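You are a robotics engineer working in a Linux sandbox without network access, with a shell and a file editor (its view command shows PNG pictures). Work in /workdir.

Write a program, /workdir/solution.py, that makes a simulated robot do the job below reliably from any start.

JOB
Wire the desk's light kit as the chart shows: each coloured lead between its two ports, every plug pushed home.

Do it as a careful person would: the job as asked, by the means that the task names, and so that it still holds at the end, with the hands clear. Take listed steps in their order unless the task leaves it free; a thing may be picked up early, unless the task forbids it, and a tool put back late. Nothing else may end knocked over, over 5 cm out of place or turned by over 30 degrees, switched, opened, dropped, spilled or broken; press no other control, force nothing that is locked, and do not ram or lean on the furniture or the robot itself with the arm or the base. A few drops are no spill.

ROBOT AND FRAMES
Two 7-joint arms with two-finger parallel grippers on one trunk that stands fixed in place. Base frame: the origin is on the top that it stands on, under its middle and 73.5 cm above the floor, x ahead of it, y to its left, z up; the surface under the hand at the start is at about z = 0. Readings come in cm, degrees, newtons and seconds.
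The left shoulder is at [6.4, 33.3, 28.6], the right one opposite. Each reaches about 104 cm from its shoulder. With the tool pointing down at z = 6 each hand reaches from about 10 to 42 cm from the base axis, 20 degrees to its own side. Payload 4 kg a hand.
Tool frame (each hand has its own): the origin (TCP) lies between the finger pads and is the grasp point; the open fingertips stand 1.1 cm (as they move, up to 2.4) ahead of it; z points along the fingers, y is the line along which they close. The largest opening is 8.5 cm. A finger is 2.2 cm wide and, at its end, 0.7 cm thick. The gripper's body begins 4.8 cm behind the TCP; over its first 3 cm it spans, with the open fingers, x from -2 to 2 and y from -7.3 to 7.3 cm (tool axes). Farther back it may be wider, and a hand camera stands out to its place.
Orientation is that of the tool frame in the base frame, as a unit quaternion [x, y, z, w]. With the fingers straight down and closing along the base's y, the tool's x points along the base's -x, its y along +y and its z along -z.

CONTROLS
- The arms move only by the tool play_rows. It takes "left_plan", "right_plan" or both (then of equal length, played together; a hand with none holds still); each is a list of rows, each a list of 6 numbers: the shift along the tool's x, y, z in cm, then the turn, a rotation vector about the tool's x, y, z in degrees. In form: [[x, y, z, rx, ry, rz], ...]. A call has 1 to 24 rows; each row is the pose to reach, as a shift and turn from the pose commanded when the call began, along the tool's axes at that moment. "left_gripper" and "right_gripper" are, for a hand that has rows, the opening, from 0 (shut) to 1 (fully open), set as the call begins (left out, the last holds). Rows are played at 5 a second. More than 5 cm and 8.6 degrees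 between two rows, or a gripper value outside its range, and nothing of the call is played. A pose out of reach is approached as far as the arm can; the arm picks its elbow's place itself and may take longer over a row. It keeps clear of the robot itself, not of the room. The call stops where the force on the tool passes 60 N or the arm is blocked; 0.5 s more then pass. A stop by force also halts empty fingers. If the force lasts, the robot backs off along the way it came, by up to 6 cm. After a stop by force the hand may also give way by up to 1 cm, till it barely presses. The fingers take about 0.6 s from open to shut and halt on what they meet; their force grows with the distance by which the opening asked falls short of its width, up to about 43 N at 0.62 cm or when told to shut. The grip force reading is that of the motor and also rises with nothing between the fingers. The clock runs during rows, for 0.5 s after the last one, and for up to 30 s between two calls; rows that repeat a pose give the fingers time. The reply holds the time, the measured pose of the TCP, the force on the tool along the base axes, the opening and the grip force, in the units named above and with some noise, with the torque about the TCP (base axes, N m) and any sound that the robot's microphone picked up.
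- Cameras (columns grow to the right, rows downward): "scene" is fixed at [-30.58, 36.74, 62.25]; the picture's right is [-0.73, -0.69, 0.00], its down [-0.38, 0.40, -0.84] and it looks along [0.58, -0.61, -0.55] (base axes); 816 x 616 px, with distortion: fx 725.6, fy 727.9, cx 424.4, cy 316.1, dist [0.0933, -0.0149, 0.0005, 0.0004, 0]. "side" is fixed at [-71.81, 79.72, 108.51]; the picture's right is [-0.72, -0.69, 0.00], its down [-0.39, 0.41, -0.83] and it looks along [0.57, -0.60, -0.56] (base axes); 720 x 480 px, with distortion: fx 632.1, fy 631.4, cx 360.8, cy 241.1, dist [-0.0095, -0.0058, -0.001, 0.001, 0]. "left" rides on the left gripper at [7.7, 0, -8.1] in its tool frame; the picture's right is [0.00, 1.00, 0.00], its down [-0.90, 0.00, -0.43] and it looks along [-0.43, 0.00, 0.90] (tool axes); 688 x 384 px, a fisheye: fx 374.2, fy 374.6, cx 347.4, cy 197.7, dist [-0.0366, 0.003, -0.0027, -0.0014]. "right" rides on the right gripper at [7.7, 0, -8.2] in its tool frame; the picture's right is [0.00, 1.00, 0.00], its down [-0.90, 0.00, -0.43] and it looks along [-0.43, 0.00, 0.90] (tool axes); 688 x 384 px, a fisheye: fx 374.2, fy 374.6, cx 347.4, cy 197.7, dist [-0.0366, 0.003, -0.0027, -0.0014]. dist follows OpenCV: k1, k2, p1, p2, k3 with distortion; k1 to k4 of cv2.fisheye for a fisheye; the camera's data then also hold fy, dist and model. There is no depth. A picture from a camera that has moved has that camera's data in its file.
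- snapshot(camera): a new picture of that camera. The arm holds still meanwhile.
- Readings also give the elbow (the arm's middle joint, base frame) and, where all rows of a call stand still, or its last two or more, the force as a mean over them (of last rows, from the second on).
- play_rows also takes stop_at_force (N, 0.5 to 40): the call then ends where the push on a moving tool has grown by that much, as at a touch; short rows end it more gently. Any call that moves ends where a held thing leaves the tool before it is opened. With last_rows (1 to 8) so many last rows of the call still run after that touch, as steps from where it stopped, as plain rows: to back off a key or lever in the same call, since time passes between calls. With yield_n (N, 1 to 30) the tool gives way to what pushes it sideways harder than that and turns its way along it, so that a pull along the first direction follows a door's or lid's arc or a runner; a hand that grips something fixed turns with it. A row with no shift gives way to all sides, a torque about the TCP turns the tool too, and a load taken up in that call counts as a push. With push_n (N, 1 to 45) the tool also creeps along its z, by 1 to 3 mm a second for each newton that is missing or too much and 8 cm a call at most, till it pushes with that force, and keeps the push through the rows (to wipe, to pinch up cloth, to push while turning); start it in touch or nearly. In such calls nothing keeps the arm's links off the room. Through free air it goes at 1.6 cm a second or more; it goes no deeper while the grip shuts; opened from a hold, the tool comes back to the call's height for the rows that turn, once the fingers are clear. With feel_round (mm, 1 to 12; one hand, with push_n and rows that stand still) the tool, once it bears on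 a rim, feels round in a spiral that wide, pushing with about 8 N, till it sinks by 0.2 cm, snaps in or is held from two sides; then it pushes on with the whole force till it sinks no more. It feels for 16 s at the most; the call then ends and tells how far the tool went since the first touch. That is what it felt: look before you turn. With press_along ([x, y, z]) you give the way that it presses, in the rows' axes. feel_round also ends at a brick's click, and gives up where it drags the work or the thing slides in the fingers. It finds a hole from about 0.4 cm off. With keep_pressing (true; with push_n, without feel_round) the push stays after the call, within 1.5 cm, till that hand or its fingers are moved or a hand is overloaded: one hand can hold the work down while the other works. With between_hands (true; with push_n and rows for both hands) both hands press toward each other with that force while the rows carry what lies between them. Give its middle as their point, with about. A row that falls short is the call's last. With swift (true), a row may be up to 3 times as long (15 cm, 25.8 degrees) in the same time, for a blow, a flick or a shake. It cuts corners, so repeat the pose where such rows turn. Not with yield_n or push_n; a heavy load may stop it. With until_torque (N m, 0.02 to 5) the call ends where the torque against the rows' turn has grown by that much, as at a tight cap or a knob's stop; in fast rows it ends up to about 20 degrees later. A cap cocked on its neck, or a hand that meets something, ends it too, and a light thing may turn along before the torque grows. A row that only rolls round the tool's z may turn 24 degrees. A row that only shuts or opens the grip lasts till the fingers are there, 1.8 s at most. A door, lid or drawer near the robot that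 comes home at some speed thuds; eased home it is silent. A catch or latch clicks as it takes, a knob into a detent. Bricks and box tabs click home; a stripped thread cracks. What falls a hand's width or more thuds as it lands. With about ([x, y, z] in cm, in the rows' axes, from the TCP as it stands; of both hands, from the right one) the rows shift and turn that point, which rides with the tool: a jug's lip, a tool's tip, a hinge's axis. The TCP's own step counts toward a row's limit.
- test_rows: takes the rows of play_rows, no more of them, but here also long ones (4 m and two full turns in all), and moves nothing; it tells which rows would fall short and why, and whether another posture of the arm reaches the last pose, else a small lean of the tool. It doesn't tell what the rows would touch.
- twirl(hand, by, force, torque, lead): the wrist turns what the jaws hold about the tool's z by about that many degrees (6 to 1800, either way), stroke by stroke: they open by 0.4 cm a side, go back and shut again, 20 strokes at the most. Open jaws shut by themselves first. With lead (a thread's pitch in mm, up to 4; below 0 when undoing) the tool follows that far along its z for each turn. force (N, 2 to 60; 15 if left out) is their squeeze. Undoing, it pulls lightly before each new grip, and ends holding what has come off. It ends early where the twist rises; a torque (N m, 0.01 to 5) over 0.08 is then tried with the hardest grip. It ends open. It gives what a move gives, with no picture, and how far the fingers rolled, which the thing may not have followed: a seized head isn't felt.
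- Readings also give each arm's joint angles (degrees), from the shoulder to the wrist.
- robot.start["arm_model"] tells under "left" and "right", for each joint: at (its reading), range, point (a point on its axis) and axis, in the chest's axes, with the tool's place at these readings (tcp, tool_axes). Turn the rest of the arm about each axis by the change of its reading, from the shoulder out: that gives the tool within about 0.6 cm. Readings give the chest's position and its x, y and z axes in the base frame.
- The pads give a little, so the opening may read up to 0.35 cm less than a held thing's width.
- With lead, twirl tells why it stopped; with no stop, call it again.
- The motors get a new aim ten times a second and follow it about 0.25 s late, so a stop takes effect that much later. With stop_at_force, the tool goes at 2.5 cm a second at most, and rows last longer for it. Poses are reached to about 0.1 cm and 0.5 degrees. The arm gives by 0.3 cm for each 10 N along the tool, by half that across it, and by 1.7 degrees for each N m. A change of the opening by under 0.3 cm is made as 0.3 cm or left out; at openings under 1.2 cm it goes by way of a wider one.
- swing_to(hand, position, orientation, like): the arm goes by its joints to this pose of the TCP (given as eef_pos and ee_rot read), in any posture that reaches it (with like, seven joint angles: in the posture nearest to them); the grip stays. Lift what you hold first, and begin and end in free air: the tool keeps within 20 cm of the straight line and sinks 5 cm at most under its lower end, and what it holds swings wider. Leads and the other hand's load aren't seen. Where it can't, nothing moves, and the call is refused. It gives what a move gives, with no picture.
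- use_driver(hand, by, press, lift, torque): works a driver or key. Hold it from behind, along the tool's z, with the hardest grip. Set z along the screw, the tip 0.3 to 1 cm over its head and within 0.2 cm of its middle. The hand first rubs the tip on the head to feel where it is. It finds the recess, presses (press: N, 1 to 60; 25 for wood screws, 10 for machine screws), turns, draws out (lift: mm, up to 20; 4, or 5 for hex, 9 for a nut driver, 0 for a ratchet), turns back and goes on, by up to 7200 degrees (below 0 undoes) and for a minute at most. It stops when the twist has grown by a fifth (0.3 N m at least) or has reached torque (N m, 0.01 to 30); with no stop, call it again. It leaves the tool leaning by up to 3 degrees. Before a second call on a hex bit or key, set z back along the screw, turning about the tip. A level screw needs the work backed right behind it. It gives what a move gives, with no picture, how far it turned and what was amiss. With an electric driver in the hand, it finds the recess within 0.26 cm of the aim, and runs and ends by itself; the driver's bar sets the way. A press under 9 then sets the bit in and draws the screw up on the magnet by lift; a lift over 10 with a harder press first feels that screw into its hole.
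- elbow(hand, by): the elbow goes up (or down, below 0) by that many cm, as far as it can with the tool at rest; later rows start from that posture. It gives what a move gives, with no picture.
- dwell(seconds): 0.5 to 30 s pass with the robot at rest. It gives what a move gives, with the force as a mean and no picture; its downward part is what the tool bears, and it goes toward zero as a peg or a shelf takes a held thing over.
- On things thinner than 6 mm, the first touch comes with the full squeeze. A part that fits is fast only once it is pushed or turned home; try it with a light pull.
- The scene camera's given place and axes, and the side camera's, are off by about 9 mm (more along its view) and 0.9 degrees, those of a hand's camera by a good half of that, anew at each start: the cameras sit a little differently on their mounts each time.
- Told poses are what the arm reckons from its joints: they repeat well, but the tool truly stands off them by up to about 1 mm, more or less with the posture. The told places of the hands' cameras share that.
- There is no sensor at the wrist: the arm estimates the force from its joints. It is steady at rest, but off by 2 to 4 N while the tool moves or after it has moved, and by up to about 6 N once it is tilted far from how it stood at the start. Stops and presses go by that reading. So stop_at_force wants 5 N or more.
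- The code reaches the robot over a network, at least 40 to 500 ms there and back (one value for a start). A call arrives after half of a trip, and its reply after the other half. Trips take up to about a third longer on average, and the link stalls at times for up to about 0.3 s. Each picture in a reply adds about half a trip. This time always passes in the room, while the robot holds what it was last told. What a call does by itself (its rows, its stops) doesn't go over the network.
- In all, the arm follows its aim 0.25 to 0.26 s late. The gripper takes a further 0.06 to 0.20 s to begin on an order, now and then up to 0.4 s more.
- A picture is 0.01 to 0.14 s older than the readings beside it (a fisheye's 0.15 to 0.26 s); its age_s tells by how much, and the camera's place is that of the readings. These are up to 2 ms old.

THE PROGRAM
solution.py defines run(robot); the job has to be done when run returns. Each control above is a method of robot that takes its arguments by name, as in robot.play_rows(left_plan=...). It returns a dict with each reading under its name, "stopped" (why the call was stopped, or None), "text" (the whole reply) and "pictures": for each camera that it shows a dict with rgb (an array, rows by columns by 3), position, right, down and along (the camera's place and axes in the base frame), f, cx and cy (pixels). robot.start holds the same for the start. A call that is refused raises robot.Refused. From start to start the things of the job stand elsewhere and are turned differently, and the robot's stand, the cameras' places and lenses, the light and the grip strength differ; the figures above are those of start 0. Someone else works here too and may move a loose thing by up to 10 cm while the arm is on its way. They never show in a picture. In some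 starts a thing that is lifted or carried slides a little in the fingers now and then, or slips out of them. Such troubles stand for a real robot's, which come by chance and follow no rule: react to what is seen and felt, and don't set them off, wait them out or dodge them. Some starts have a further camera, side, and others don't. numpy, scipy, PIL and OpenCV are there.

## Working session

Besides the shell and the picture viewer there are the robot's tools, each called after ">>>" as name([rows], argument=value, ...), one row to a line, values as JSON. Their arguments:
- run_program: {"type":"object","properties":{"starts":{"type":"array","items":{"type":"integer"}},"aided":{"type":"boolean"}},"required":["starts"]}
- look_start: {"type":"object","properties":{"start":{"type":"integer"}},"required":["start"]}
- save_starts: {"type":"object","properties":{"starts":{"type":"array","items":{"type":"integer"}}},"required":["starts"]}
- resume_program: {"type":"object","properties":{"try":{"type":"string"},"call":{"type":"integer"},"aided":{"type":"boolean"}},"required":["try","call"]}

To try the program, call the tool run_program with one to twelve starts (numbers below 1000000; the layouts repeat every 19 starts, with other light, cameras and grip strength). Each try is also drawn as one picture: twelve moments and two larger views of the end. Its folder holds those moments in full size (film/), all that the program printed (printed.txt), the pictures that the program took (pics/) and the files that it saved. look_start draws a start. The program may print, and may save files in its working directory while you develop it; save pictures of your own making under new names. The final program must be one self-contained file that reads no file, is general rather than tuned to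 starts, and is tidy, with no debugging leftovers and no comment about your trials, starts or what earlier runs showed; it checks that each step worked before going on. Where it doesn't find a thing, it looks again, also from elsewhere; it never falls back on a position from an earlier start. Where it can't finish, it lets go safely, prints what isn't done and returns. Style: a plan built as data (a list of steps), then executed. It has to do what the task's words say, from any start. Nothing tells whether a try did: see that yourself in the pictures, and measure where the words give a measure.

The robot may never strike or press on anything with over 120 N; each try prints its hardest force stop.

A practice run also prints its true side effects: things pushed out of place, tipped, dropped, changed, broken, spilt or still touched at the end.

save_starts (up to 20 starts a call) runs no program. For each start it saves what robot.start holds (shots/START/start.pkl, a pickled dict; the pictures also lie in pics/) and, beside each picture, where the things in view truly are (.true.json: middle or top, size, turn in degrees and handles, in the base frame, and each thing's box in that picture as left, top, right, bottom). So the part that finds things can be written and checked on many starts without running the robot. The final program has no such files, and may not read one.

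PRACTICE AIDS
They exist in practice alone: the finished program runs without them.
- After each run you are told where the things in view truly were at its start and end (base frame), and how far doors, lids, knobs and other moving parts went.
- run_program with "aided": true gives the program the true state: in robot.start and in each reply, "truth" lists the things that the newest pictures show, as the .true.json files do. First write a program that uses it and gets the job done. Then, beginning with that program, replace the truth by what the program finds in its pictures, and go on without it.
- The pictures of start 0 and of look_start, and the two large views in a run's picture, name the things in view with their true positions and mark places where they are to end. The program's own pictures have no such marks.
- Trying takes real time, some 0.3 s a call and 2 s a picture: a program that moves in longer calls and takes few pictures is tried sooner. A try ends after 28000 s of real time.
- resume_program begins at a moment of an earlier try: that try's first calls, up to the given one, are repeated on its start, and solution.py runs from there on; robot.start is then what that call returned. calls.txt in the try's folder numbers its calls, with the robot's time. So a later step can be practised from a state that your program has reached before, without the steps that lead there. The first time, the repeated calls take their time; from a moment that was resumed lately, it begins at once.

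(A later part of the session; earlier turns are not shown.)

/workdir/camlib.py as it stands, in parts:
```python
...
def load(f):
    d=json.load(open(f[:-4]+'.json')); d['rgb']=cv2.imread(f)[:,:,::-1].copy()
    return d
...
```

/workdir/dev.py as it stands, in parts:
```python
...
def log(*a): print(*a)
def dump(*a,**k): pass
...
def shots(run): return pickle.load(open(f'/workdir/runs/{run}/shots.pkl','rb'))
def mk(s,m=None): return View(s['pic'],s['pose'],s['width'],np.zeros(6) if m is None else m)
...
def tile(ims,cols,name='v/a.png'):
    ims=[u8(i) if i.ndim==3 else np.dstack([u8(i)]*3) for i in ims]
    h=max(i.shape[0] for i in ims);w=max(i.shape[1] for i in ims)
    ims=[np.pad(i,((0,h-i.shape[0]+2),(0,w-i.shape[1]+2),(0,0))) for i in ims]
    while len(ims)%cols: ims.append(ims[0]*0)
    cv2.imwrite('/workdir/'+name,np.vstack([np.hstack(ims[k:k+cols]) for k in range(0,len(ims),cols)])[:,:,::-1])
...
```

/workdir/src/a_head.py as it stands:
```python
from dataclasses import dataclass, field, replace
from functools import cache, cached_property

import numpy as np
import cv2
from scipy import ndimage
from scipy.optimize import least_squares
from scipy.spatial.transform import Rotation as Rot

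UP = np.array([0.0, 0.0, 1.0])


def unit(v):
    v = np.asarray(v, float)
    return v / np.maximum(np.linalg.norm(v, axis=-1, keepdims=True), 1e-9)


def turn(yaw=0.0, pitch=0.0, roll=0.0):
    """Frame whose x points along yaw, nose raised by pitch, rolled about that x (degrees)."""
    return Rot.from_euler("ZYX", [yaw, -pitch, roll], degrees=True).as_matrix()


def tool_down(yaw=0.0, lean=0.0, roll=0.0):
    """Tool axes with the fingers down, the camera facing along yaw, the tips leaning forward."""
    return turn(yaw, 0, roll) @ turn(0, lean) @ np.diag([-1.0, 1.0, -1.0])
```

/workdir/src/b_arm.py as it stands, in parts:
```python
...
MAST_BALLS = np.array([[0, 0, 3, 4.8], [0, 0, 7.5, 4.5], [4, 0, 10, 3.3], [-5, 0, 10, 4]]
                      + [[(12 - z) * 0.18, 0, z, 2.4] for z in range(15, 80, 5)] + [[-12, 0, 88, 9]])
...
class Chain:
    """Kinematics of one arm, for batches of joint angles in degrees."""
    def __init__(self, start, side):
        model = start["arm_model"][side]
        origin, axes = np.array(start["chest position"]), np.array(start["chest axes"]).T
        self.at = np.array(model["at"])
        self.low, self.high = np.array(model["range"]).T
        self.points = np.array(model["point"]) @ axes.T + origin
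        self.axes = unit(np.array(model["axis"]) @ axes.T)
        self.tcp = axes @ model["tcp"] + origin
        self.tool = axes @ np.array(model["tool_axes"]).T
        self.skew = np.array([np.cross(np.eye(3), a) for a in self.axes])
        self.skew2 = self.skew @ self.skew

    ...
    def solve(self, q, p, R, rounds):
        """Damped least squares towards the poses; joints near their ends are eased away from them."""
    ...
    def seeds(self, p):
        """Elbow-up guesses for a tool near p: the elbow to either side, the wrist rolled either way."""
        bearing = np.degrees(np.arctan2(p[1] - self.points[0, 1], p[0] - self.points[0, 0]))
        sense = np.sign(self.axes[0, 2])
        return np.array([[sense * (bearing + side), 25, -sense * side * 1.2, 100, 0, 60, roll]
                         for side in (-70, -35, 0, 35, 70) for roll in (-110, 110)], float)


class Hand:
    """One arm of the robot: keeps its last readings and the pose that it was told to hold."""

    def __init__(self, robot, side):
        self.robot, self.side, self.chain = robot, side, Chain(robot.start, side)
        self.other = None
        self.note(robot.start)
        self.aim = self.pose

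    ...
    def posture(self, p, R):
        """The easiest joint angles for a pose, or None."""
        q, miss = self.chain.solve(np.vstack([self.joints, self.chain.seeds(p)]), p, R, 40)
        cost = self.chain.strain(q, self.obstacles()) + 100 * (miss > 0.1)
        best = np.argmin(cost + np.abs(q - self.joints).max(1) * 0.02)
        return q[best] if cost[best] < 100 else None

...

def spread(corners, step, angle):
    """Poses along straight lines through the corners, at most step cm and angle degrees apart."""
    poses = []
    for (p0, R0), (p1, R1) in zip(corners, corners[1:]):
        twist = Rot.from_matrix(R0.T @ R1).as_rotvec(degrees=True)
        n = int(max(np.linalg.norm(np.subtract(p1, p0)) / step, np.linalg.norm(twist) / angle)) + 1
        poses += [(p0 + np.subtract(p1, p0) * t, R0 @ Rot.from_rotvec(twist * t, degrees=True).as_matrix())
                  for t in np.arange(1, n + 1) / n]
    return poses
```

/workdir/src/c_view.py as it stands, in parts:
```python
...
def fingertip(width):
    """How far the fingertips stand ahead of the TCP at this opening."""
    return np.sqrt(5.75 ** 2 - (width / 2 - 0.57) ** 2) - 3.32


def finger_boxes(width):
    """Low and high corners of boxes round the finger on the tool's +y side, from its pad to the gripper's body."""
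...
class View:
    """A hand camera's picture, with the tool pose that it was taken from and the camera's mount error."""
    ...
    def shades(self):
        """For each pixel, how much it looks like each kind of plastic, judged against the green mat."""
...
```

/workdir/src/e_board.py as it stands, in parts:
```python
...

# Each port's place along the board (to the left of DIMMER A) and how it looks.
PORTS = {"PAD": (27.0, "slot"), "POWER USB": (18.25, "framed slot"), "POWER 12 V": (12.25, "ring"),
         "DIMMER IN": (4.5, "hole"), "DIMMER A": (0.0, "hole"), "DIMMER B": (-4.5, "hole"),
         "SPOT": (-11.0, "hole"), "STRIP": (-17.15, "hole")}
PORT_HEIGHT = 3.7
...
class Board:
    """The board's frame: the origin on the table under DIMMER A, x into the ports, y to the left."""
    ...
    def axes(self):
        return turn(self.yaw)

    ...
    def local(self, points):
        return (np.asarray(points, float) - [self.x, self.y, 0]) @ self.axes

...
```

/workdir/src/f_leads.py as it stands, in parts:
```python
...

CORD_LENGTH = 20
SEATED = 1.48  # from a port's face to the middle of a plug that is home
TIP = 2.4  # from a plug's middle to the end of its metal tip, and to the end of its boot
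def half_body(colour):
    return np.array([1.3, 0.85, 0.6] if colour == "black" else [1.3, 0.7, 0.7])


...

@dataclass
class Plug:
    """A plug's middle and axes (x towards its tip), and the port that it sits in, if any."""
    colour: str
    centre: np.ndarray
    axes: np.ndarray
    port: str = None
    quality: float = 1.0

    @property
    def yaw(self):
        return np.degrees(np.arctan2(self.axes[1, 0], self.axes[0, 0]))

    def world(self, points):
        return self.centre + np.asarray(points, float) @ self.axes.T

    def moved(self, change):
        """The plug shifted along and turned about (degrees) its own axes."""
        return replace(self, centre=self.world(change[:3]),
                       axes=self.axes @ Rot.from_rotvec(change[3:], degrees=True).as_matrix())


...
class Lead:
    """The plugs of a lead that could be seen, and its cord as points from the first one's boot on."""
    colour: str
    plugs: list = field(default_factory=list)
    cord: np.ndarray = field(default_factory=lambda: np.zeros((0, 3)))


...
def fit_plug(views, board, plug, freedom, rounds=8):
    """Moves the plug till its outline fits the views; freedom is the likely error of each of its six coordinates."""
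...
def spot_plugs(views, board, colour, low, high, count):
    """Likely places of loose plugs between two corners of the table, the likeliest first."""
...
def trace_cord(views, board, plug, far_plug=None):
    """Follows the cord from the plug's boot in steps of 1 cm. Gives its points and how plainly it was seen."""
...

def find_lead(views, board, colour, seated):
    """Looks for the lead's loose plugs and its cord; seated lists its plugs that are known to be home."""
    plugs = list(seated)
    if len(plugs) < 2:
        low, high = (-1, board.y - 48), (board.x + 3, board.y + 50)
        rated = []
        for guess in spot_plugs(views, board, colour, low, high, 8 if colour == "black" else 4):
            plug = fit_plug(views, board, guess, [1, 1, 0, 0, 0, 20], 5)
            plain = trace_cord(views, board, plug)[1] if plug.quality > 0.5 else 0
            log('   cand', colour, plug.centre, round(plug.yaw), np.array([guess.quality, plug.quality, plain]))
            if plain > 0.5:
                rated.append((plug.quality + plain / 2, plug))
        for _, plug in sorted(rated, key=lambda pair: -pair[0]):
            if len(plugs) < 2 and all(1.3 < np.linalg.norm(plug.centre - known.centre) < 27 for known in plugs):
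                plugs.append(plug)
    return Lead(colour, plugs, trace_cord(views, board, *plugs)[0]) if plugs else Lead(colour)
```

View /workdir/v/a.png

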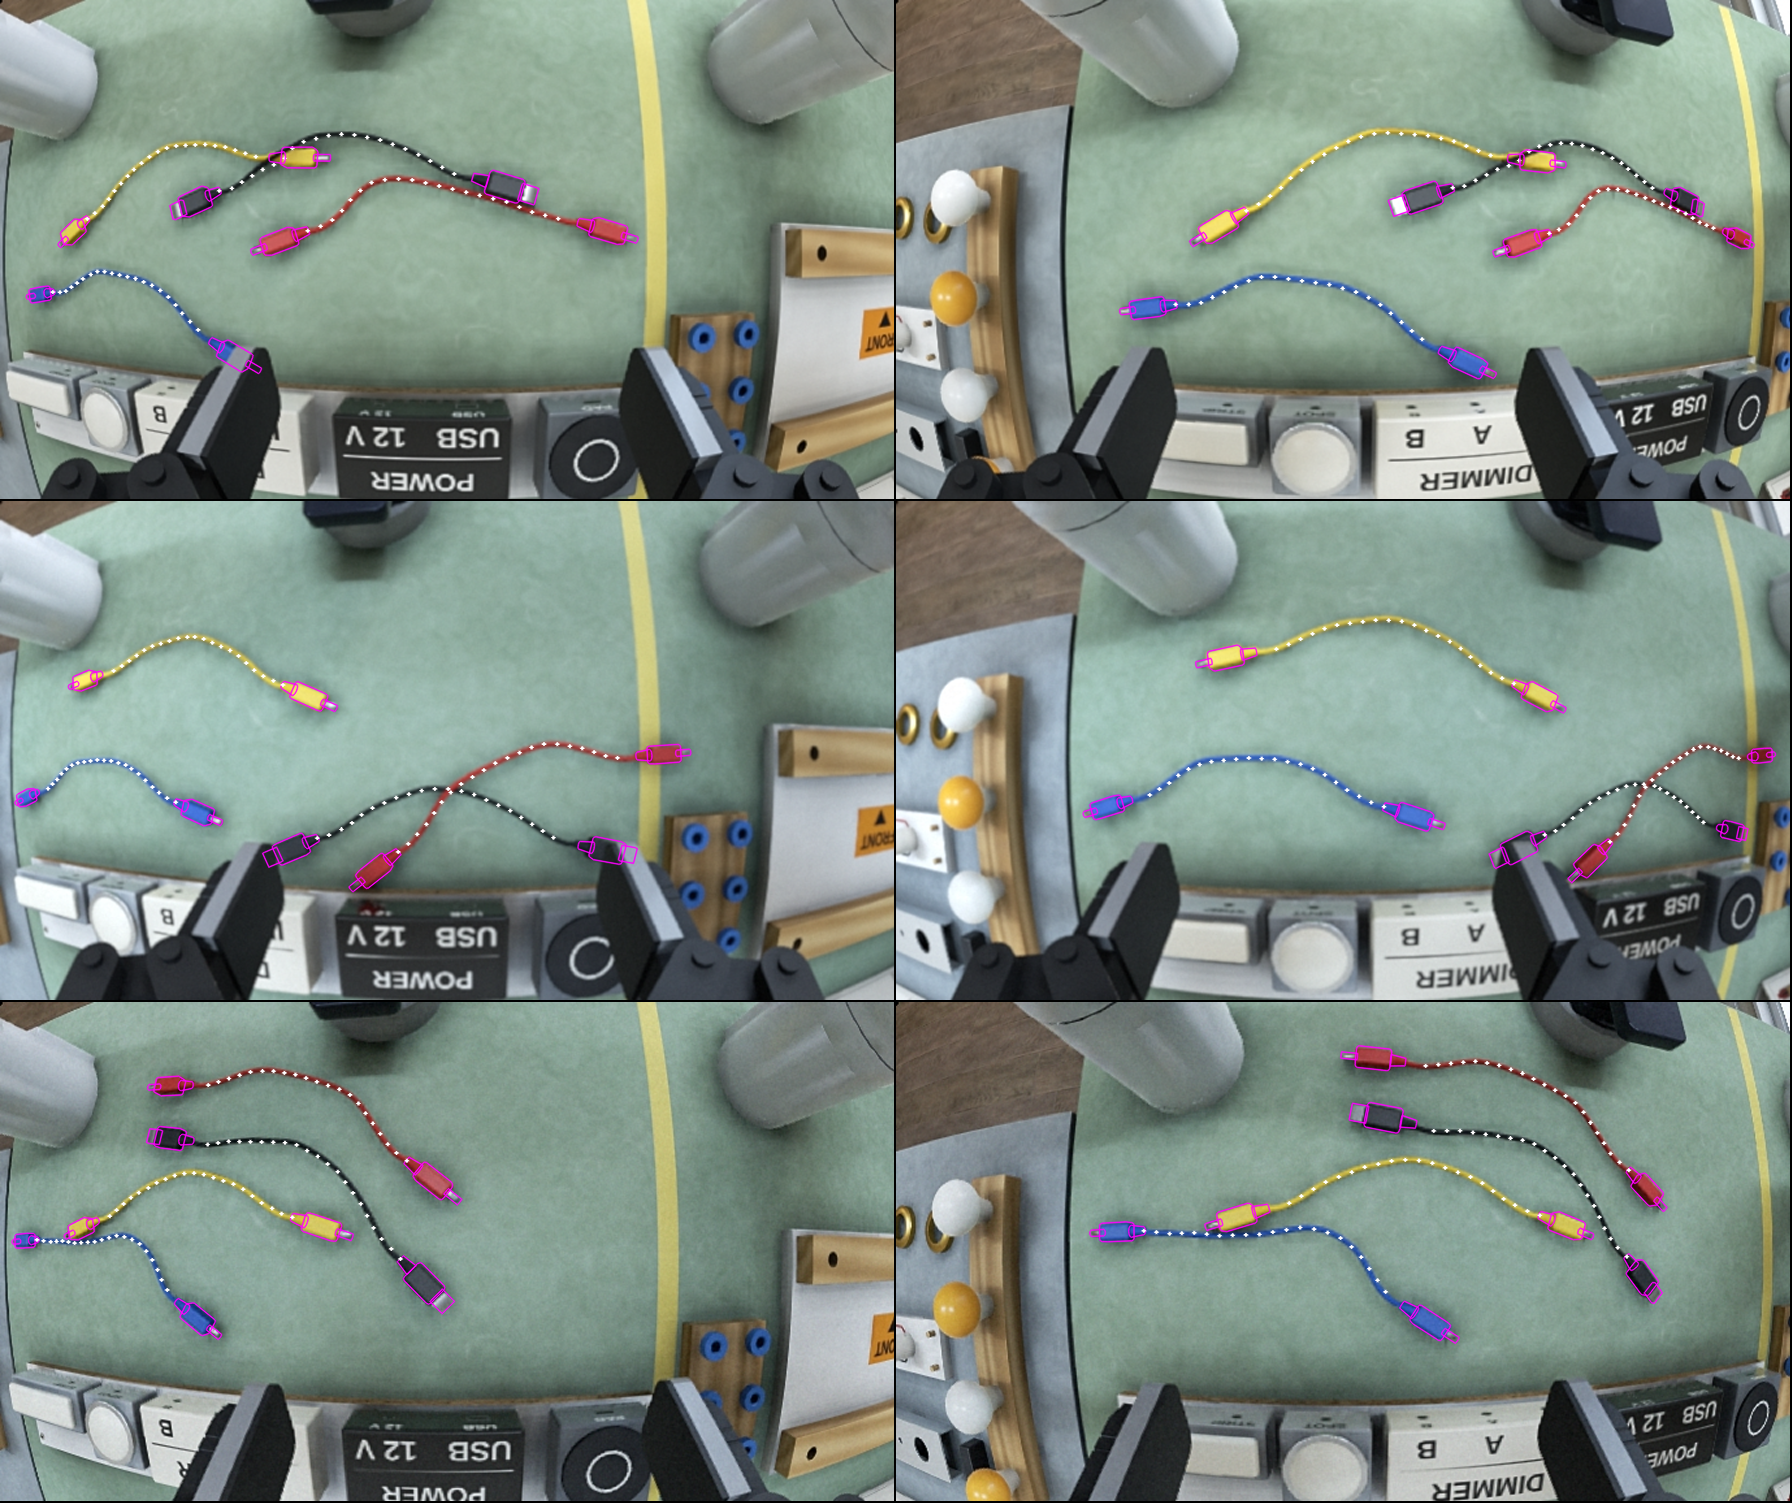

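```bash
cd /workdir; python - <<'EOF'
import re
s=open('src/f_leads.py').read()
s=s.replace("CORD_LENGTH = 20","CORD_LENGTH = 21")
i=s.index("def find_lead")
s=s[:i]+'''def seated_plug(board, colour, port):
    return Plug(colour, board.port(port) - SEATED * board.axes[:, 0], board.axes, port)


def find_lead(views, board, colour, seated):
    """Looks for the lead's loose plugs and its cord; seated lists its plugs that sit in their ports."""
    rated = []
    if len(seated) < 2:
        for guess in spot_plugs(views, board, colour, (-1, board.y - 48), (board.x + 3, board.y + 50), 8):
            if all(np.linalg.norm((guess.centre - plug.centre)[:2]) > 1.5 for plug in seated):
                plug = fit_plug(views, board, guess, [1, 1, 0, 0, 0, 20], 5)
                plain = trace_cord(views, board, plug)[1] if plug.quality > 0.72 else 0
                log('   cand', colour, plug.centre, round(plug.yaw), np.array([guess.quality, plug.quality, plain]))
                if plain > 0.5:
                    rated.append((plug.quality + plain / 2, plug))
    plugs = seated + [plug for rating, plug in sorted(rated, key=lambda pair: -pair[0]) if rating > 1.17]
    if not plugs:
        return Lead(colour)
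    for second in plugs[1:]:
        if 1.3 < np.linalg.norm(second.centre - plugs[0].centre) < CORD_LENGTH + 2 * TIP + 2:
            cord, plain = trace_cord(views, board, plugs[0], second)
            if second.port or (plain > 0.55 and np.linalg.norm(cord[-1] - second.world([-TIP, 0, 0])) < 3):
                return Lead(colour, [plugs[0], second], cord)
    cord = trace_cord(views, board, plugs[0])[0]
    heading = unit((cord[-1] - cord[-3]) * [1, 1, 0])
    centre = (cord[-1] + (TIP + 0.5) * heading) * [1, 1, 0] + UP * half_body(colour)[2]
    guess = Plug(colour, centre, turn(np.degrees(np.arctan2(heading[1], heading[0]))))
    return Lead(colour, [plugs[0], fit_plug(views, board, guess, [0.7, 0.4, 0, 0, 0, 10])], cord)


def lies_under(views, lead, other):
    """Whether the other lead covers this one's cord somewhere."""
    mine, theirs = (resample(np.vstack([x.plugs[0].centre, x.cord, x.plugs[1].centre]), 0.15) for x in (lead, other))
    apart = np.linalg.norm(mine[:, None, :2] - theirs[None, :, :2], axis=2)
    i, j = np.unravel_index(np.argmin(apart), apart.shape)
    if apart[i, j] > 0.25 or abs(mine[i, 2] - theirs[j, 2]) > 1:
        return apart[i, j] <= 0.25 and mine[i, 2] < theirs[j, 2]

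    def gap(colour, line, k):
        shade = "dark" if colour == "black" else colour
        return sum((1 - view.at(view.shades[shade], line[None, max(k - 6, 0):k + 7])).mean() for view in views)

    return gap(lead.colour, mine, i) > gap(other.colour, theirs, j)


def resample(line, step):
    """Points at even steps along a line of points."""
    length = np.r_[0, np.cumsum(np.linalg.norm(np.diff(line, axis=0), axis=1))]
    at = np.linspace(0, length[-1], int(length[-1] / step) + 2)
    return np.stack([np.interp(at, length, column) for column in line.T], 1)
'''
s=s.replace('"""The plugs of a lead that could be seen, and its cord as points from the first one\'s boot on."""','"""A lead\'s two plugs (none if it was not found) and its cord, as points from the first one\'s boot on."""')
open('src/f_leads.py','w').write(s)

s=open('src/b_arm.py').read()
s=s.replace("for side in (-70, -35, 0, 35, 70) for roll in (-110, 110)], float)","for side in (-60, -25, 25, 60) for roll in (-100, 0, 100)], float)")
i=s.index("class Hand:");j=s.index("def spread")
s=s[:i].rstrip('\n')+'''

    def postures(self, paths, others):
        """For paths of poses: the easiest joint angles to start each with, and the strain on its way."""
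        p, R = (np.array([[pose[part] for pose in path] for path in paths]) for part in (0, 1))
        q = np.array([self.seeds(start) for start in p[:, 0]])
        count = q.shape[1]
        p, R, q = np.repeat(p, count, 0), np.repeat(R, count, 0), q.reshape(-1, 7)
        strains = []
        for k in range(p.shape[1]):
            q, miss = self.solve(q, p[:, k], R[:, k], 10 if k else 30)
            first = first if k else q
            strains.append(self.strain(q, others) + 100 * (miss > 0.1))
        strain = (np.max(strains, 0) + np.mean(strains, 0)).reshape(-1, count)
        return first.reshape(-1, count, 7)[np.arange(len(paths)), strain.argmin(1)], strain.min(1)

    def in_reach(self, p, R):
        """A quick test of poses, by the distance from the shoulder to the wrist."""
        span = np.linalg.norm(p - R[..., 2] * self.wrist - self.points[1], axis=-1)
        return (span > 25.2) & (span < 72.8)


class Hand:
    """One arm of the robot: keeps its last readings and the pose that it was told to hold."""

    def __init__(self, robot, side):
        self.robot, self.side, self.chain = robot, side, Chain(robot.start, side)
        self.outward = 1 if side == "left" else -1
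        self.mount, self.board = np.zeros(6), None
        self.note(robot.start)
        self.aim = self.pose
        self.rest = self.chain.points[0] * [1, 1, 0] + [20, 22 * self.outward, 36], tool_down(180)
        self.rest_joints = self.chain.postures([[self.rest]], MAST_BALLS)[0][0]
        self.rest_balls = np.vstack([balls[0] for balls in self.chain.balls(self.rest_joints[None])])
        self.obstacles = MAST_BALLS

    def note(self, reply):
        read = {k[len(self.side) + 1:]: v for k, v in reply.items() if k.startswith(self.side + "_")}
        self.pose = np.array(read["eef_pos"], float), Rot.from_quat(read["ee_rot"]).as_matrix()
        self.joints = np.array(read["joint angles"], float)
        self.width = read["width"]
        self.reply = reply

    def look(self):
        picture = self.robot.snapshot(camera=self.side)["pictures"][self.side]
        dump(self, picture)
        return View(picture, self.pose, self.width, self.mount)

    def row(self, p, R):
        at, facing = self.aim
        return np.r_[facing.T @ (p - at), Rot.from_matrix(facing.T @ R).as_rotvec(degrees=True)].tolist()

    def play(self, poses, grip=None, **options):
        """Plays up to 24 poses as rows. True if nothing stopped them."""
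        options[self.side + "_plan"] = [self.row(*pose) for pose in poses]
        if grip is not None:
            options[self.side + "_gripper"] = float(np.clip(grip / 8.5, 0, 1))
        self.note(self.robot.play_rows(**options))
        log('      play', self.side, len(poses), grip, poses[-1][0], self.pose[0], 'F', self.reply[self.side + '_ft_force'], 'w', self.width, self.reply.get('heard'), (self.reply['stopped'] or '')[:150], self.reply['clock'])
        whole = not self.reply["stopped"] and "fell short" not in self.reply["text"]
        self.aim = poses[-1] if whole else self.pose
        return whole

    def move(self, *corners, step=4.0, settle=1, grip=None, **options):
        """Goes in straight lines through the corner poses. True if it arrived."""
        poses = spread([self.aim, *corners], step, 8.0)
        poses += poses[-1:] * settle
        return all(self.play(poses[i:i + 24], grip, **options) for i in range(0, len(poses), 24))

    def grip(self, opening):
        self.play([self.aim] * 3, opening)

    def rise(self, height):
        """Goes straight up to this height, if it is lower."""
        p, R = self.aim
        return p[2] > height - 0.5 or self.move((p + UP * (height - p[2]), R), settle=0)

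    def can_follow(self, *corners):
        poses = spread([self.aim, *corners], 60.0, 60.0)
        answer = self.robot.test_rows(**{self.side + "_plan": [self.row(*pose) for pose in poses]})
        log('      test', answer['text'][:300]) if "fall short" in answer["text"] else 0
        return "fall short" not in answer["text"]

    def swing_is_clear(self, start, end):
        """Whether the hand stays over the things on the desk, and before its charts, between two postures."""
        x, _, z, radius = self.chain.balls(np.linspace(start, end, 25))[0].reshape(-1, 4).T
        return np.all(z - radius > np.where(x + radius > (self.board.x + 10.5 if self.board else 38), 29, 9.5))

    def travel(self, p, R, like=None):
        """Goes through free air to a pose, in an easy posture or the one given. True if it arrived."""
        if like is None:
            (like,), (strain,) = self.chain.postures([[(p, R)]], self.obstacles)
            if strain >= 100:
                return False
        for height in (0, 22, 30, 38):
            ends = np.array([self.aim[0], p])
            ends[:, 2] = np.maximum(ends[:, 2], height)
            q, miss = self.chain.solve(np.array([self.joints, like]), ends, np.array([self.aim[1], R]), 12)
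            if miss.max() < 0.3 and self.swing_is_clear(*q) and self.rise(height) and self.swing(ends[1], R, q[1]):
                return ends[1, 2] == p[2] or self.move((p, R))
        return self.can_follow((p, R)) and self.move((p, R))

    def swing(self, p, R, like):
        try:
            self.note(self.robot.swing_to(hand=self.side, position=p.tolist(), like=like.tolist(),
                                          orientation=Rot.from_matrix(R).as_quat().tolist()))
        except self.robot.Refused as refusal:
            log('      refused', refusal)
            return False
        log('      swing', self.side, p, self.pose[0] - p, like.round(), self.joints.round(), self.reply['stopped'], self.reply['clock'])
        arrived = np.linalg.norm(self.pose[0] - p) < 0.5
        self.aim = (p, R) if arrived else self.pose
        return arrived


'''+s[j:]
s=s.replace("        self.skew = np.array","        self.wrist = np.linalg.norm(self.tcp - self.points[5])\n        self.skew = np.array")
open('src/b_arm.py','w').write(s)
EOF
cat > src/g_plan.py <<'EOF'


# ---------------------------------------------------------------- choosing what to do next

WIRING = {"black": ("PAD", "POWER USB"), "red": ("POWER 12 V", "DIMMER IN"),
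          "yellow": ("DIMMER A", "SPOT"), "blue": ("DIMMER B", "STRIP")}
HOVER = 9.0  # how far back from a grasp the hand stops to look
CARRY_HEIGHT = 6.3
CHECK_GAP = 3.6  # how far short of home a held plug is looked at


@dataclass
class Carry:
    """One thing picked up and set down: a plug taken to a port or, without a port, a lead laid elsewhere."""
    plug: Plug
    grasp: tuple
    opening: float
    goal: tuple
    cost: float
    port: str = None
    roll: float = 0.0
    cord_point: np.ndarray = None
    lift: float = 0.0
    hand: Hand = None
    posture: np.ndarray = None

    def path(self, board):
        """The tool's poses from over the grasp to the goal."""
        (p, R), (goal, facing) = self.grasp, self.goal
        back = board.axes[:, 0] * (CHECK_GAP if self.port else 0)
        free = p - board.axes[:, 0] * (1.5 if self.plug.port else 0)
        lifted = free + UP * self.lift
        over = (goal - back + UP * (CARRY_HEIGHT - PORT_HEIGHT if self.port else self.lift), facing)
        halfway = (lifted + over[0]) / 2, R @ Rot.from_rotvec(Rot.from_matrix(R.T @ facing).as_rotvec() / 2).as_matrix()
        return [(p - HOVER * R[:, 2], R), (p, R), (free, R), (lifted, R), halfway, over, (goal, facing)]


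def carried(pose, source, target):
    """The pose that a tool takes when it moves the frame source onto the frame target."""
    change = target[1] @ source[1].T
    return target[0] + change @ (pose[0] - source[0]), change @ pose[1]


def with_radius(points, radius):
    return np.c_[points, np.broadcast_to(radius, len(points))]


def plug_balls(plug):
    wide = plug.colour == "black"
    return with_radius(plug.world(np.outer([-1.9, -0.7, 0, 0.7, 1.9], [1, 0, 0])),
                       [0.4, *[0.88 if wide else 0.75] * 3, 0.6 if wide else 0.35])


def furniture(board):
    """Balls along the edges that fingers coming from above could meet: the board, its neighbours, the robot's feet."""
    edges = [[(-0.5, -26.5, 1.8), (-0.5, 32, 1.8)], [(0, -25, 4), (0, 30.5, 4)], [(0, -25, 5.9), (0, 30.5, 5.9)],
             [(1.2, -25, 7), (1.2, 30.5, 7)], [(4, -25, 7), (4, 30.5, 7)],
             [(4, 34, 3.4), (-6.5, 34, 3.4), (-6.5, 42, 3.4)], [(-20, 44, 4), (4, 44, 4)],
             [(-19, -38, 2), (4, -38, 2)], [(-17, -38, 7.5), (4, -38, 7.5)]]
    points = [board.world(resample(np.array(edge, float), 0.6)) for edge in edges]
    circle = np.array([[np.cos(a), np.sin(a), 0] for a in np.linspace(0, 2 * np.pi, 48)])
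    points += [circle * 5 + [x, y, z] for x, y, _ in FEET for z in (1, 5, 9)]
    return with_radius(np.vstack(points), 0.3)


FEET = np.array([[0, 0, 0], [6, 33, 0], [6, -33, 0]])


def on_mat(board, points):
    """Which points lie on the free part of the desk."""
    x, y, _ = np.moveaxis(board.local(points), -1, 0)
    feet = np.linalg.norm(points[..., None, :2] - FEET[:, :2], axis=-1).min(-1)
    return (x < -1.2) & (y > -35) & (y < 33) & (feet > 6.5) & (points[..., 0] > 4)


def clearance(p, R, opening, balls, over_plug=False):
    """For a batch of grasps, the room between the balls and the fingers with the space that they close on."""
    near = balls[np.linalg.norm(balls[:, None, :2] - p[None, :, :2], axis=2).min(1) < 13]
    q = (near[None, :, :3] - p[:, None]) @ R
    q[..., 1] = abs(q[..., 1])
    boxes = finger_boxes(opening)
    boxes[0, 0, 1] = 0
    room = np.full(q.shape[:2], 3.0)
    for low, high in boxes:
        room = np.minimum(room, np.linalg.norm(np.maximum(0, np.maximum(low - q, q - high)), axis=2) - near[:, 3])
    if over_plug:
        covering = (near[:, 2] > 1.5) & (near[:, 3] != 0.3) & (abs(q[..., 0] - 0.6) < 2.8) & (q[..., 1] < 0.9)
        room[covering] = np.minimum(room[covering], 0)
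    return room.min(1, initial=3.0)


def grasp_pose(point, yaw, lean, roll, opening, bite, floor):
    """Tool pose for a pinch at a point: bite deep in the fingers, or as deep as the floor under their tips allows."""
    R, tip = tool_down(yaw, lean, roll), fingertip(opening)
    droop = 1.1 * abs(R[2, 0]) + (opening / 2 + 0.7) * abs(R[2, 1])
    bite = min(bite, (point[2] - floor - droop) / -R[2, 2])
    return point - (tip - bite) * R[:, 2], R, bite


def crowding(room):
    return np.where(room < 0.08, 100, 0) + 6 * np.maximum(0, 0.6 - room) ** 2 + 0.2 * np.maximum(0, 1.5 - room)


def loop_of(board, ports):
    """Where a lead will run once it is plugged into both ports."""
    a, b = (PORTS[name][0] for name in ports)
    radius = abs(a - b) / 2
    leg = SEATED + TIP + max(0.0, CORD_LENGTH + 0.5 - np.pi * radius) / 2 + 0.5
    bow = [(-leg - radius * np.sin(t), (a + b) / 2 + (a - b) / 2 * np.cos(t), 3.3) for t in np.linspace(0, np.pi, 12)]
    return board.world(resample(np.array([(0, a, 3.7), *bow, (0, b, 3.7)]), 0.5))


def depth_in(points, loop):
    """How far points lie inside a loop, seen from above; below 0 outside it."""
    outline = loop[:, :2].astype(np.float32)
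    return np.array([cv2.pointPolygonTest(outline, (float(x), float(y)), True) for x, y, _ in points])


class Planner:
    """Chooses the next carry from the leads as they lie."""

    def __init__(self, hands, hand, wiring, leads, under, tries):
        self.hands, self.hand, self.board = hands, hand, hand.board
        self.wiring, self.leads, self.under, self.tries = wiring, leads, under, tries
        self.fixed = furniture(self.board)
        self.loops = {colour: loop_of(self.board, ports) for colour, ports in wiring.items()}
        self.loose = [plug for lead in leads.values() for plug in lead.plugs if not plug.home]
        self.chance = np.random.default_rng(sum(tries.values()))

    def partner(self, plug):
        return next(other for other in self.leads[plug.colour].plugs if other is not plug)

    def cord_from(self, plug):
        lead = self.leads[plug.colour]
        return lead.cord if lead.plugs[0] is plug else np.vstack([plug.world([-TIP, 0, 0]), lead.cord[-2::-1]])

    def port_for(self, plug):
        left, right = self.wiring[plug.colour]
        other = self.partner(plug)
        if plug.port or other.port:
            return plug.port or (left if other.port == right else right)
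        return left if self.board.local(plug.centre)[1] > self.board.local(other.centre)[1] else right

    def others(self, colour):
        """Balls for everything but the lead of this colour."""
        leads = [lead for lead in self.leads.values() if lead.colour != colour and lead.plugs]
        return np.vstack([self.fixed] + [plug_balls(plug) for lead in leads for plug in lead.plugs]
                         + [with_radius(resample(lead.cord, 0.4), 0.24) for lead in leads])

    def insertions(self, plug, port, balls, gaps=(0.3, 0.45, 0.7)):
        """Ways to take the plug to the port that have room and seem in reach, the best first."""
        found = []
        for gap in gaps:
            opening = 2 * (half_body(plug.colour)[1] + gap)
            choices = [(lean, back + max(0.0, 0.042 * lean - 0.1)) for lean in (0, 7, -7, 14, -14, 20, -20)
                       for back in (0.3, 0.75) if back < 0.5 or lean < 10]
            poses = [grasp_pose(plug.world([-back, 0, 0]), plug.yaw + 180, lean, 0, opening, 0.6, 0.1)
                     for lean, back in choices]
            p, R, _ = map(np.array, zip(*poses))
            costs = crowding(clearance(p, R, opening, balls, True)) + 5 * (0.7 - gap) ** 2 \
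                + [(lean / 14) ** 2 * 0.7 + back for lean, back in choices] - 0.3
            for hand in self.hands:
                home = seated_plug(hand.board, plug.colour, port)
                for k in np.flatnonzero((costs < 50) & hand.chain.in_reach(p, R)):
                    for roll in (0,) if plug.colour == "black" else (0, 10, -10, 18, -18):
                        goal = carried((p[k], R[k]), (plug.centre, plug.axes), (home.centre, home.axes @ turn(roll=roll)))
                        if hand.chain.in_reach(*goal) and hand.chain.in_reach(goal[0] - [CHECK_GAP, 0, -2.6], goal[1]):
                            cost = costs[k] + abs(roll) * 0.06 + 0.5 * (hand is not self.hand)
                            found.append(Carry(plug, (p[k], R[k]), opening, goal, cost, port, roll,
                                               lift=CARRY_HEIGHT - plug.centre[2], hand=hand))
        return sorted(found, key=lambda carry: carry.cost)

    def with_postures(self, carries):
        """Those of the carries for which their arm has a posture, the best first."""
        found = []
        for hand in self.hands:
            mine, kinds = [], set()
            for carry in carries:
                kind = tuple(np.round(np.r_[carry.grasp[1][:, :2].ravel() * 20, carry.goal[1][:, :2].ravel() * 20,
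                                            carry.goal[0] / 3]))
                if carry.hand is hand and kind not in kinds and len(mine) < 20:
                    mine.append(carry)
                    kinds.add(kind)
            if mine:
                postures, strains = hand.chain.postures([carry.path(hand.board) for carry in mine], hand.obstacles)
                found += [replace(carry, posture=q, cost=carry.cost + 0.1 * strain)
                          for carry, q, strain in zip(mine, postures, strains) if strain < 100]
        return sorted(found, key=lambda carry: carry.cost)

    def own_balls(self, plug, beyond):
        """The plug's partner, and its cord from some centimetres on."""
        return np.vstack([plug_balls(self.partner(plug)), with_radius(self.cord_from(plug)[beyond:], 0.24)])

    def covering(self, plug):
        """What the lead will span once this plug is home: its whole loop, or one leg of it."""
        if self.partner(plug).port:
            return self.loops[plug.colour]
        y = PORTS[self.port_for(plug)][0]
        return self.board.world([(0, y - 0.4, 3), (-9, y - 0.4, 3), (-9, y + 0.4, 3), (0, y + 0.4, 3)])

    def trapped(self, colour, area):
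        """For the loose plugs of other colours, how surely each would come to lie under the area."""
        return [(float(np.clip(1 + (depth_in([plug.centre], area)[0] + 1.8) / 2, 0, 1)), plug)
                for plug in self.loose if plug.colour != colour and not plug.port]

    def trailing_plug(self, plug):
        """Where the partner of this plug is likely to lie once this one is home."""
        y = PORTS[self.port_for(plug)][0]
        offset = self.board.local(self.partner(plug).centre)[1] - y
        pulled = np.clip((abs(offset) - 6) / 14, 0, 1)
        centre = self.board.world([-10.5 - 3 * pulled, y + np.sign(offset) * (10 + 6.5 * pulled), half_body(plug.colour)[2]])
        return Plug(plug.colour, centre, turn(self.board.yaw + np.sign(offset) * (57 + 35 * pulled)))

    def harm(self, plug):
        """How much trouble it makes for the rest of the job to plug this one in now."""
        colour, loop = plug.colour, self.loops[plug.colour]
        waiting = {other.colour for other in self.loose} - {colour}
        harm = 8 * sum(risk for risk, _ in self.trapped(colour, self.covering(plug)))
        harm += 2 * sum(risk for risk, _ in self.trapped(colour, loop))
        harm += 1.5 * sum(depth_in(self.leads[other].cord, loop).max() > 0 for other in waiting)
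        harm += 4 * len(self.under[colour] & waiting)
        if not self.partner(plug).port:
            port = next(name for name in self.wiring[colour] if name != self.port_for(plug))
            ways = self.insertions(self.trailing_plug(plug), port, self.others(colour), gaps=(0.45,))
            harm += 2 + (min(0.5 * ways[0].cost, 2.5) if ways else 3)
        return harm

    def choose(self):
        """The carries that would serve best now, the best first."""
        ranked = []
        for plug in self.loose:
            port = self.port_for(plug)
            balls = np.vstack([self.others(plug.colour), self.own_balls(plug, 4)])
            ways = self.insertions(plug, port, balls) if plug.quality > 0.7 else []
            if self.tries[port, "plug"] > 2 + 2 * self.tries[port, "shift"]:
                ways = []
            harm = self.harm(plug) + 1.5 * self.tries[port, "plug"] + 1.5 * self.tries[port, "shift"] * (not ways)
            ranked.append([harm + (ways[0].cost if ways else 6), harm, plug, ways, False])
            log('  rank', plug.colour, port, plug.centre, round(plug.yaw), round(plug.quality, 2), 'harm', round(harm, 1), 'way', round(ways[0].cost, 1) if ways else None)
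        while ranked:
            ranked.sort(key=lambda entry: entry[0])
            _, harm, plug, ways, checked = ranked[0]
            if ways and not checked:
                ways = self.with_postures(ways)
                ranked[0] = [harm + (ways[0].cost if ways else 6), harm, plug, ways, True]
                continue
            if not ways:
                ways = self.shifts(plug)
            else:
                for risk, other in self.trapped(plug.colour, self.covering(plug)):
                    if risk > 0.7 and self.tries[self.port_for(other), "shift"] < 2:
                        ways = self.shifts(other, self.loops[plug.colour]) or ways
            if ways:
                return ways
            ranked.pop(0)
        return []

    def other_lies(self, plug):
        """Shapes that the lead could keep, as lines from its far boot to the plug's middle, with their headings."""
        line = np.vstack([self.cord_from(plug)[::-1], plug.centre])
        strides = np.diff(line[:, :2], axis=0)
        length, heading = np.linalg.norm(strides, axis=1), np.unwrap(np.arctan2(strides[:, 1], strides[:, 0]))
        count, along = 400, np.minimum(np.arange(len(length)) / (len(length) - 3), 1)
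        held = bool(self.partner(plug).port)
        bends = self.chance.normal(0, [0, 0.55, 0.45] if held else [0.3, 0.15, 0.1], (count, 3))
        headings = heading + bends @ np.array([along * 0 + 1, np.sin(along * np.pi / 2), np.sin(along * np.pi)])
        start = line[0, :2] + (0 if held else self.chance.normal(0, 3, (count, 1, 1)) * unit(line[-1, :2] - line[0, :2]))
        lines = np.tile(line, (count, 1, 1))
        lines[:, :, :2] = start + np.cumsum(np.stack([np.cos(headings), np.sin(headings)], 2) * length[:, None], 1)[
            :, np.r_[0, :len(length)]] * (np.arange(len(line)) > 0)[:, None]

        def stress(h):
            return ((h[..., 5:-1] - h[..., :-6]) ** 2).sum(-1) / 25

        fit = (stress(headings) < max(stress(heading) * 1.05, 0.2)) & on_mat(self.board, lines[:, 4:]).all(1)
        return lines[fit], (headings - heading)[fit]

    def shifts(self, plug, avoid=None):
        """Ways to lay the plug where it can be picked up, by its body or by its cord, the best first."""
        colour, port, balls = plug.colour, self.port_for(plug), self.others(plug.colour)
        leads = balls[len(self.fixed):]
        lines, turns = self.other_lies(plug)
        if not len(lines):
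            return []
        laid = [replace(plug, centre=line[-1], axes=turn(plug.yaw + np.degrees(change[-1])))
                for line, change in zip(lines, turns)]
        poses = [grasp_pose(x.world([-0.3, 0, 0]), x.yaw + 180, 0, 0, 2.8, 0.6, 0.1) for x in laid]
        room = clearance(*map(np.array, list(zip(*poses))[:2]), 2.8, balls, True)
        moved = np.linalg.norm(lines[:, -1] - plug.centre, axis=1)
        crossing = (np.linalg.norm(lines[:, :, None, :2] - leads[:, :2], axis=3).min(2, initial=9) < 0.9).sum(1)
        costs = 2.5 * np.maximum(0, 1.8 - room) + 0.12 * moved + 3 * np.maximum(0, 2.5 - moved) + 0.25 * np.minimum(crossing, 8)
        for other in {x.colour for x in self.loose} - {colour}:
            weight = 5 if self.loops[other] is avoid else 0.4
            costs += weight * np.clip(1 + (depth_in(lines[:, -1], self.loops[other]) + 2.5) / 2, 0, 1)
        targets = []
        for k in np.argsort(costs)[:40]:
            ways = self.insertions(laid[k], port, balls, gaps=(0.45,))
            targets.append((costs[k] + (0.5 * ways[0].cost if ways else 6), k))
        now = np.vstack([self.cord_from(plug)[::-1], plug.centre])
        overhead = leads[leads[:, 2] > 2]
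        low = len(overhead) and np.linalg.norm(now[-12:, None, :2] - overhead[:, :2], axis=2).min() < 1.5
        found = []
        for cost, i, pose, opening in self.handholds(plug, now, balls)[:30]:
            for target_cost, k in sorted(targets)[:4]:
                change = turn(np.degrees(turns[k, min(i, len(now) - 2)]))
                goal = carried(pose, (now[i], np.eye(3)), (lines[k, i] + 0.15 * UP, change))
                room = clearance(goal[0][None], goal[1][None], opening, balls)[0]
                found += [Carry(plug, pose, opening, goal, cost + target_cost + 4 * max(0, 0.4 - room) + 0.5 * (hand is not self.hand),
                                cord_point=None if i == len(now) - 1 else now[i], lift=0.8 if low else 2.5, hand=hand)
                          for hand in self.hands if hand.chain.in_reach(*pose) and hand.chain.in_reach(*goal)
                          and clearance(goal[0][None], goal[1][None], opening, self.fixed)[0] > 0.1]
        return self.with_postures(sorted(found, key=lambda carry: carry.cost))

    def handholds(self, plug, line, balls):
        """Places on the line of the lead where fingers have room: cost, index on the line, tool pose, opening."""
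        found = []
        for i in [len(line) - 1] * (plug.quality > 0.7) + list(range(len(line) - 3, 5, -1)):
            body = i == len(line) - 1
            heading = plug.axes[:, 0] if body else line[i + 1] - line[i - 1]
            yaw, opening = np.degrees(np.arctan2(heading[1], heading[0])), 2 * half_body(plug.colour)[1] + 0.8 if body else 1.7
            choices = [(flip, lean, roll) for flip in (180, 0) for lean in ((0, 12, -12, 24, -24) if body else (0, 10, -10))
                       for roll in ((0, 12, -12) if body else (0,))]
            p, R, bite = map(np.array, zip(*[grasp_pose(line[i], yaw + flip, lean, roll, opening, 0.6 if body else 1.5,
                                                        0.1 if body else 0.0) for flip, lean, roll in choices]))
            costs = crowding(clearance(p, R, opening, balls) - 0.1) + 0.3 * (len(line) - 1 - i) + 100 * (bite < -0.05) \
                + [0.06 * abs(lean) + 0.15 * abs(roll) + 0.4 * (np.cos(np.radians(yaw + flip)) > 0.5) + 0.3 * (not flip)
                   for flip, lean, roll in choices] + self.chance.random() * self.tries[self.port_for(plug), "shift"]
            reach = np.any([hand.chain.in_reach(p, R) for hand in self.hands], 0)
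            found += [(costs[k], i, (p[k], R[k]), opening) for k in np.flatnonzero((costs < 50) & reach)]
        return sorted(found, key=lambda entry: entry[0])
EOF
python - <<'EOF'
s=open('/workdir/src/f_leads.py').read()
s=s.replace('''    """A plug's middle and axes (x towards its tip), and the port that it sits in, if any."""''','''    """A plug's middle and axes (x towards its tip), the port that it sits in, if any, and whether it is home there."""''')
s=s.replace("    quality: float = 1.0\n","    quality: float = 1.0\n    home: bool = False\n")
s=s.replace("@dataclass\nclass Plug","@dataclass(eq=False)\nclass Plug")
open('/workdir/src/f_leads.py','w').write(s)
EOF
sed -i '1i from collections import Counter' src/a_head.py
cat > t12.py <<'EOF'
from dev import *
import dev
R=pickle.load(open('v/ref.pkl','rb'));ims=[]
class Rb: start=pickle.load(open('shots/0/start.pkl','rb'))
H=[Hand(Rb,s) for s in('left','right')]
for a,b in(H,H[::-1]): a.obstacles=np.vstack([MAST_BALLS,b.rest_balls])
print([h.rest_joints for h in H])
for run in sys.argv[1:]:
    x=R[run];S=shots(run);B=Board(x[12],x[13],x[15])
    for h in H:h.board=B
    V=[mk(S[k],x[:6]) for k in(2,3)]+[mk(S[9],x[6:12])];t=time.time()
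    l=dev.log;dev.log=lambda *a:0
    leads={c:find_lead(V,B,c,[]) for c in WIRING};dev.log=l
    under={c:{o for o in WIRING if o!=c and lies_under(V,leads[c],leads[o])} for c in WIRING}
    print(run,round(time.time()-t,1),under);t=time.time()
    w=Planner(H,H[0],WIRING,leads,under,Counter()).choose()
    for c in w[:2]: print('->',c.plug.colour,c.port,c.hand.side,c.grasp[0],c.goal[0],c.cord_point,round(c.cost,1),c.opening,c.roll,c.posture.round(),round(time.time()-t,1))
EOF
python t12.py 006_start1 006_start2 006_start5 006_start8 005_start12
```

```text
[array([-75.14,  -1.48, -26.11,  98.02,  -0.66,  83.3 ,  49.15]), array([-45.41,  -2.11,   2.48,  98.8 ,   0.1 ,  83.3 ,  47.86])]
006_start1 3.6 {'black': set(), 'red': set(), 'yellow': {'blue'}, 'blue': set()}
  rank black POWER USB [ 17.44 -18.7    0.6 ] -63 0.91 harm 3.8 way 0.0
  rank black PAD [13.82  5.45  0.6 ] 82 0.89 harm 3.8 way None
  rank red POWER 12 V [19.17 15.86  0.7 ] 69 0.97 harm 4.2 way 0.5
  rank red DIMMER IN [17.09 -8.61  0.7 ] -78 0.96 harm 12.2 way 0.0
  rank yellow DIMMER A [29.86 -5.14  0.7 ] 73 0.97 harm 16.3 way None
  rank yellow SPOT [ 30.3  -29.72   0.7 ] -71 0.96 harm 12.9 way None
  rank blue DIMMER B [ 28.   -13.59   0.7 ] 77 0.98 harm 5.8 way None
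  rank blue STRIP [ 29.02 -38.25   0.7 ] -70 0.97 harm 13.7 way None
-> black POWER USB left [ 17.3  -18.43   2.45] [30.59  7.32  5.55] None 0.0 3.0999999999999996 0 [ 76.  40.  -3.  86.   2.  54. -16.] 0.2
-> black POWER USB left [ 17.2  -18.22   2.56] [30.35  7.32  5.66] None 0.2 3.0999999999999996 0 [ 77.  35.  -2.  96.   5.  42. -19.] 0.2
006_start2 3.5 {'black': set(), 'red': set(), 'yellow': {'red'}, 'blue': set()}
  rank black POWER USB [30.93 -6.28  0.6 ] -63 0.89 harm 2.4 way None
  rank black PAD [29.34 18.71  0.6 ] 79 0.84 harm 2.2 way None
  rank red POWER 12 V [11.13  5.92  0.7 ] 87 0.95 harm 5.7 way 1.0
  rank red DIMMER IN [ 16.36 -17.98   0.7 ] -60 0.95 harm 13.7 way 0.1
  rank yellow DIMMER A [18.44 -8.58  0.7 ] 62 0.97 harm 20.5 way 0.0
  rank yellow SPOT [ 13.76 -32.58   0.7 ] -84 0.96 harm 9.7 way None
  rank blue DIMMER B [ 24.1  -12.17   0.7 ] 77 0.98 harm 2.3 way 0.0
  rank blue STRIP [ 25.88 -36.55   0.7 ] -69 0.97 harm 2.2 way 0.3
-> blue DIMMER B left [ 24.04 -12.47   2.47] [ 30.74 -15.35   5.47] None 0.1 2.8 0 [  79.   36.   16.   94.  -12.   51. -135.] 0.4
-> blue DIMMER B left [ 23.98 -12.69   2.59] [ 30.5  -15.35   5.59] None 0.2 2.8 0 [  74.   41.    5.   85.    1.   61. -148.] 0.4
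006_start5 3.4 {'black': set(), 'red': set(), 'yellow': set(), 'blue': {'yellow'}}
  rank black POWER USB [29.37 -5.33  0.6 ] -74 0.89 harm 4.7 way None
  rank black PAD [29.91 19.54  0.6 ] 77 0.82 harm 4.2 way None
  rank red POWER 12 V [20.08  9.27  0.7 ] 50 0.97 harm 9.9 way 0.0
  rank red DIMMER IN [ 10.22 -13.24   0.7 ] -97 0.93 harm 15.0 way 0.0
  rank yellow DIMMER A [19.04 -7.28  0.7 ] 94 0.97 harm 14.4 way 0.0
  rank yellow SPOT [ 29.1  -29.27   0.7 ] -44 0.95 harm 5.7 way 2.5
  rank blue STRIP [ 17.08 -35.21   0.7 ] -95 0.97 harm 20.5 way None
  rank blue DIMMER B [ 26.82 -12.61   0.7 ] 52 0.96 harm 9.8 way 0.4
-> yellow SPOT left [ 28.04 -28.24   2.7 ] [ 29.49 -22.11   5.7 ] None 2.6 2.8 0 [ 72.  43.  -8.  85.  26.  38. -52.] 0.2
-> yellow SPOT left [ 28.04 -28.24   2.7 ] [ 29.48 -21.76   5.67] None 3.2 2.8 -10 [ 72.  43.  -8.  85.  26.  38. -52.] 0.2
006_start8 3.5 {'black': set(), 'red': set(), 'yellow': set(), 'blue': set()}
  rank black POWER USB [ 30.47 -20.47   0.6 ] -71 0.92 harm 2.6 way None
  rank black PAD [30.04  4.    0.6 ] 72 0.88 harm 2.6 way None
  rank red POWER 12 V [16.6  -2.14  0.7 ] 63 0.97 harm 7.7 way 0.0
  rank red DIMMER IN [ 12.36 -26.29   0.7 ] -83 0.95 harm 15.7 way 1.5
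  rank yellow DIMMER A [ 19.47 -20.04   0.7 ] 63 0.96 harm 13.9 way 0.0
  rank yellow SPOT [ 15.05 -44.21   0.7 ] -84 0.96 harm 5.7 way 0.7
  rank blue STRIP [ 28.81 -52.67   0.7 ] -68 0.97 harm 2.2 way None
  rank blue DIMMER B [ 26.49 -28.26   0.7 ] 78 0.97 harm 3.2 way 1.5
-> blue DIMMER B left [ 26.38 -28.79   2.59] [ 30.54 -30.53   5.59] None 2.1 2.8 0 [  76.   65.    8.   33.   -4.   89. -150.] 0.1
-> blue DIMMER B left [ 26.38 -28.79   2.59] [ 30.54 -30.2    5.56] None 2.6 2.8 -10 [  76.   65.    8.   33.   -4.   89. -150.] 0.1
005_start12 3.5 {'black': set(), 'red': set(), 'yellow': set(), 'blue': set()}
  rank black POWER USB [ 27.78 -25.37   0.6 ] -72 0.91 harm 5.0 way None
  rank black PAD [27.55 -0.96  0.6 ] 73 0.87 harm 5.0 way None
  rank red DIMMER IN [ 19.02 -23.09   0.7 ] -83 0.97 harm 13.7 way 0.0
  rank red POWER 12 V [23.21  1.15  0.7 ] 63 0.96 harm 6.2 way 0.1
  rank yellow SPOT [ 21.13 -57.19   0.7 ] -70 0.97 harm 5.7 way 1.0
  rank yellow DIMMER A [ 19.64 -32.7    0.7 ] 76 0.97 harm 9.9 way 0.2
  rank blue STRIP [ 25.36 -58.7    0.7 ] -83 0.98 harm 5.0 way 1.1
  rank blue DIMMER B [ 29.55 -34.5    0.7 ] 63 0.97 harm 5.0 way None
-> blue STRIP right [ 25.32 -58.41   2.5 ] [ 30.93 -48.28   5.5 ] None 1.1 2.3 0 [-70.  21. -22. 125.  13.  36. -44.] 0.2
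-> blue STRIP right [ 25.32 -58.45   2.62] [ 30.97 -48.28   5.62] None 1.4 2.3 0 [-32.  26.  33. 119. -22.  48.  -3.] 0.2
```

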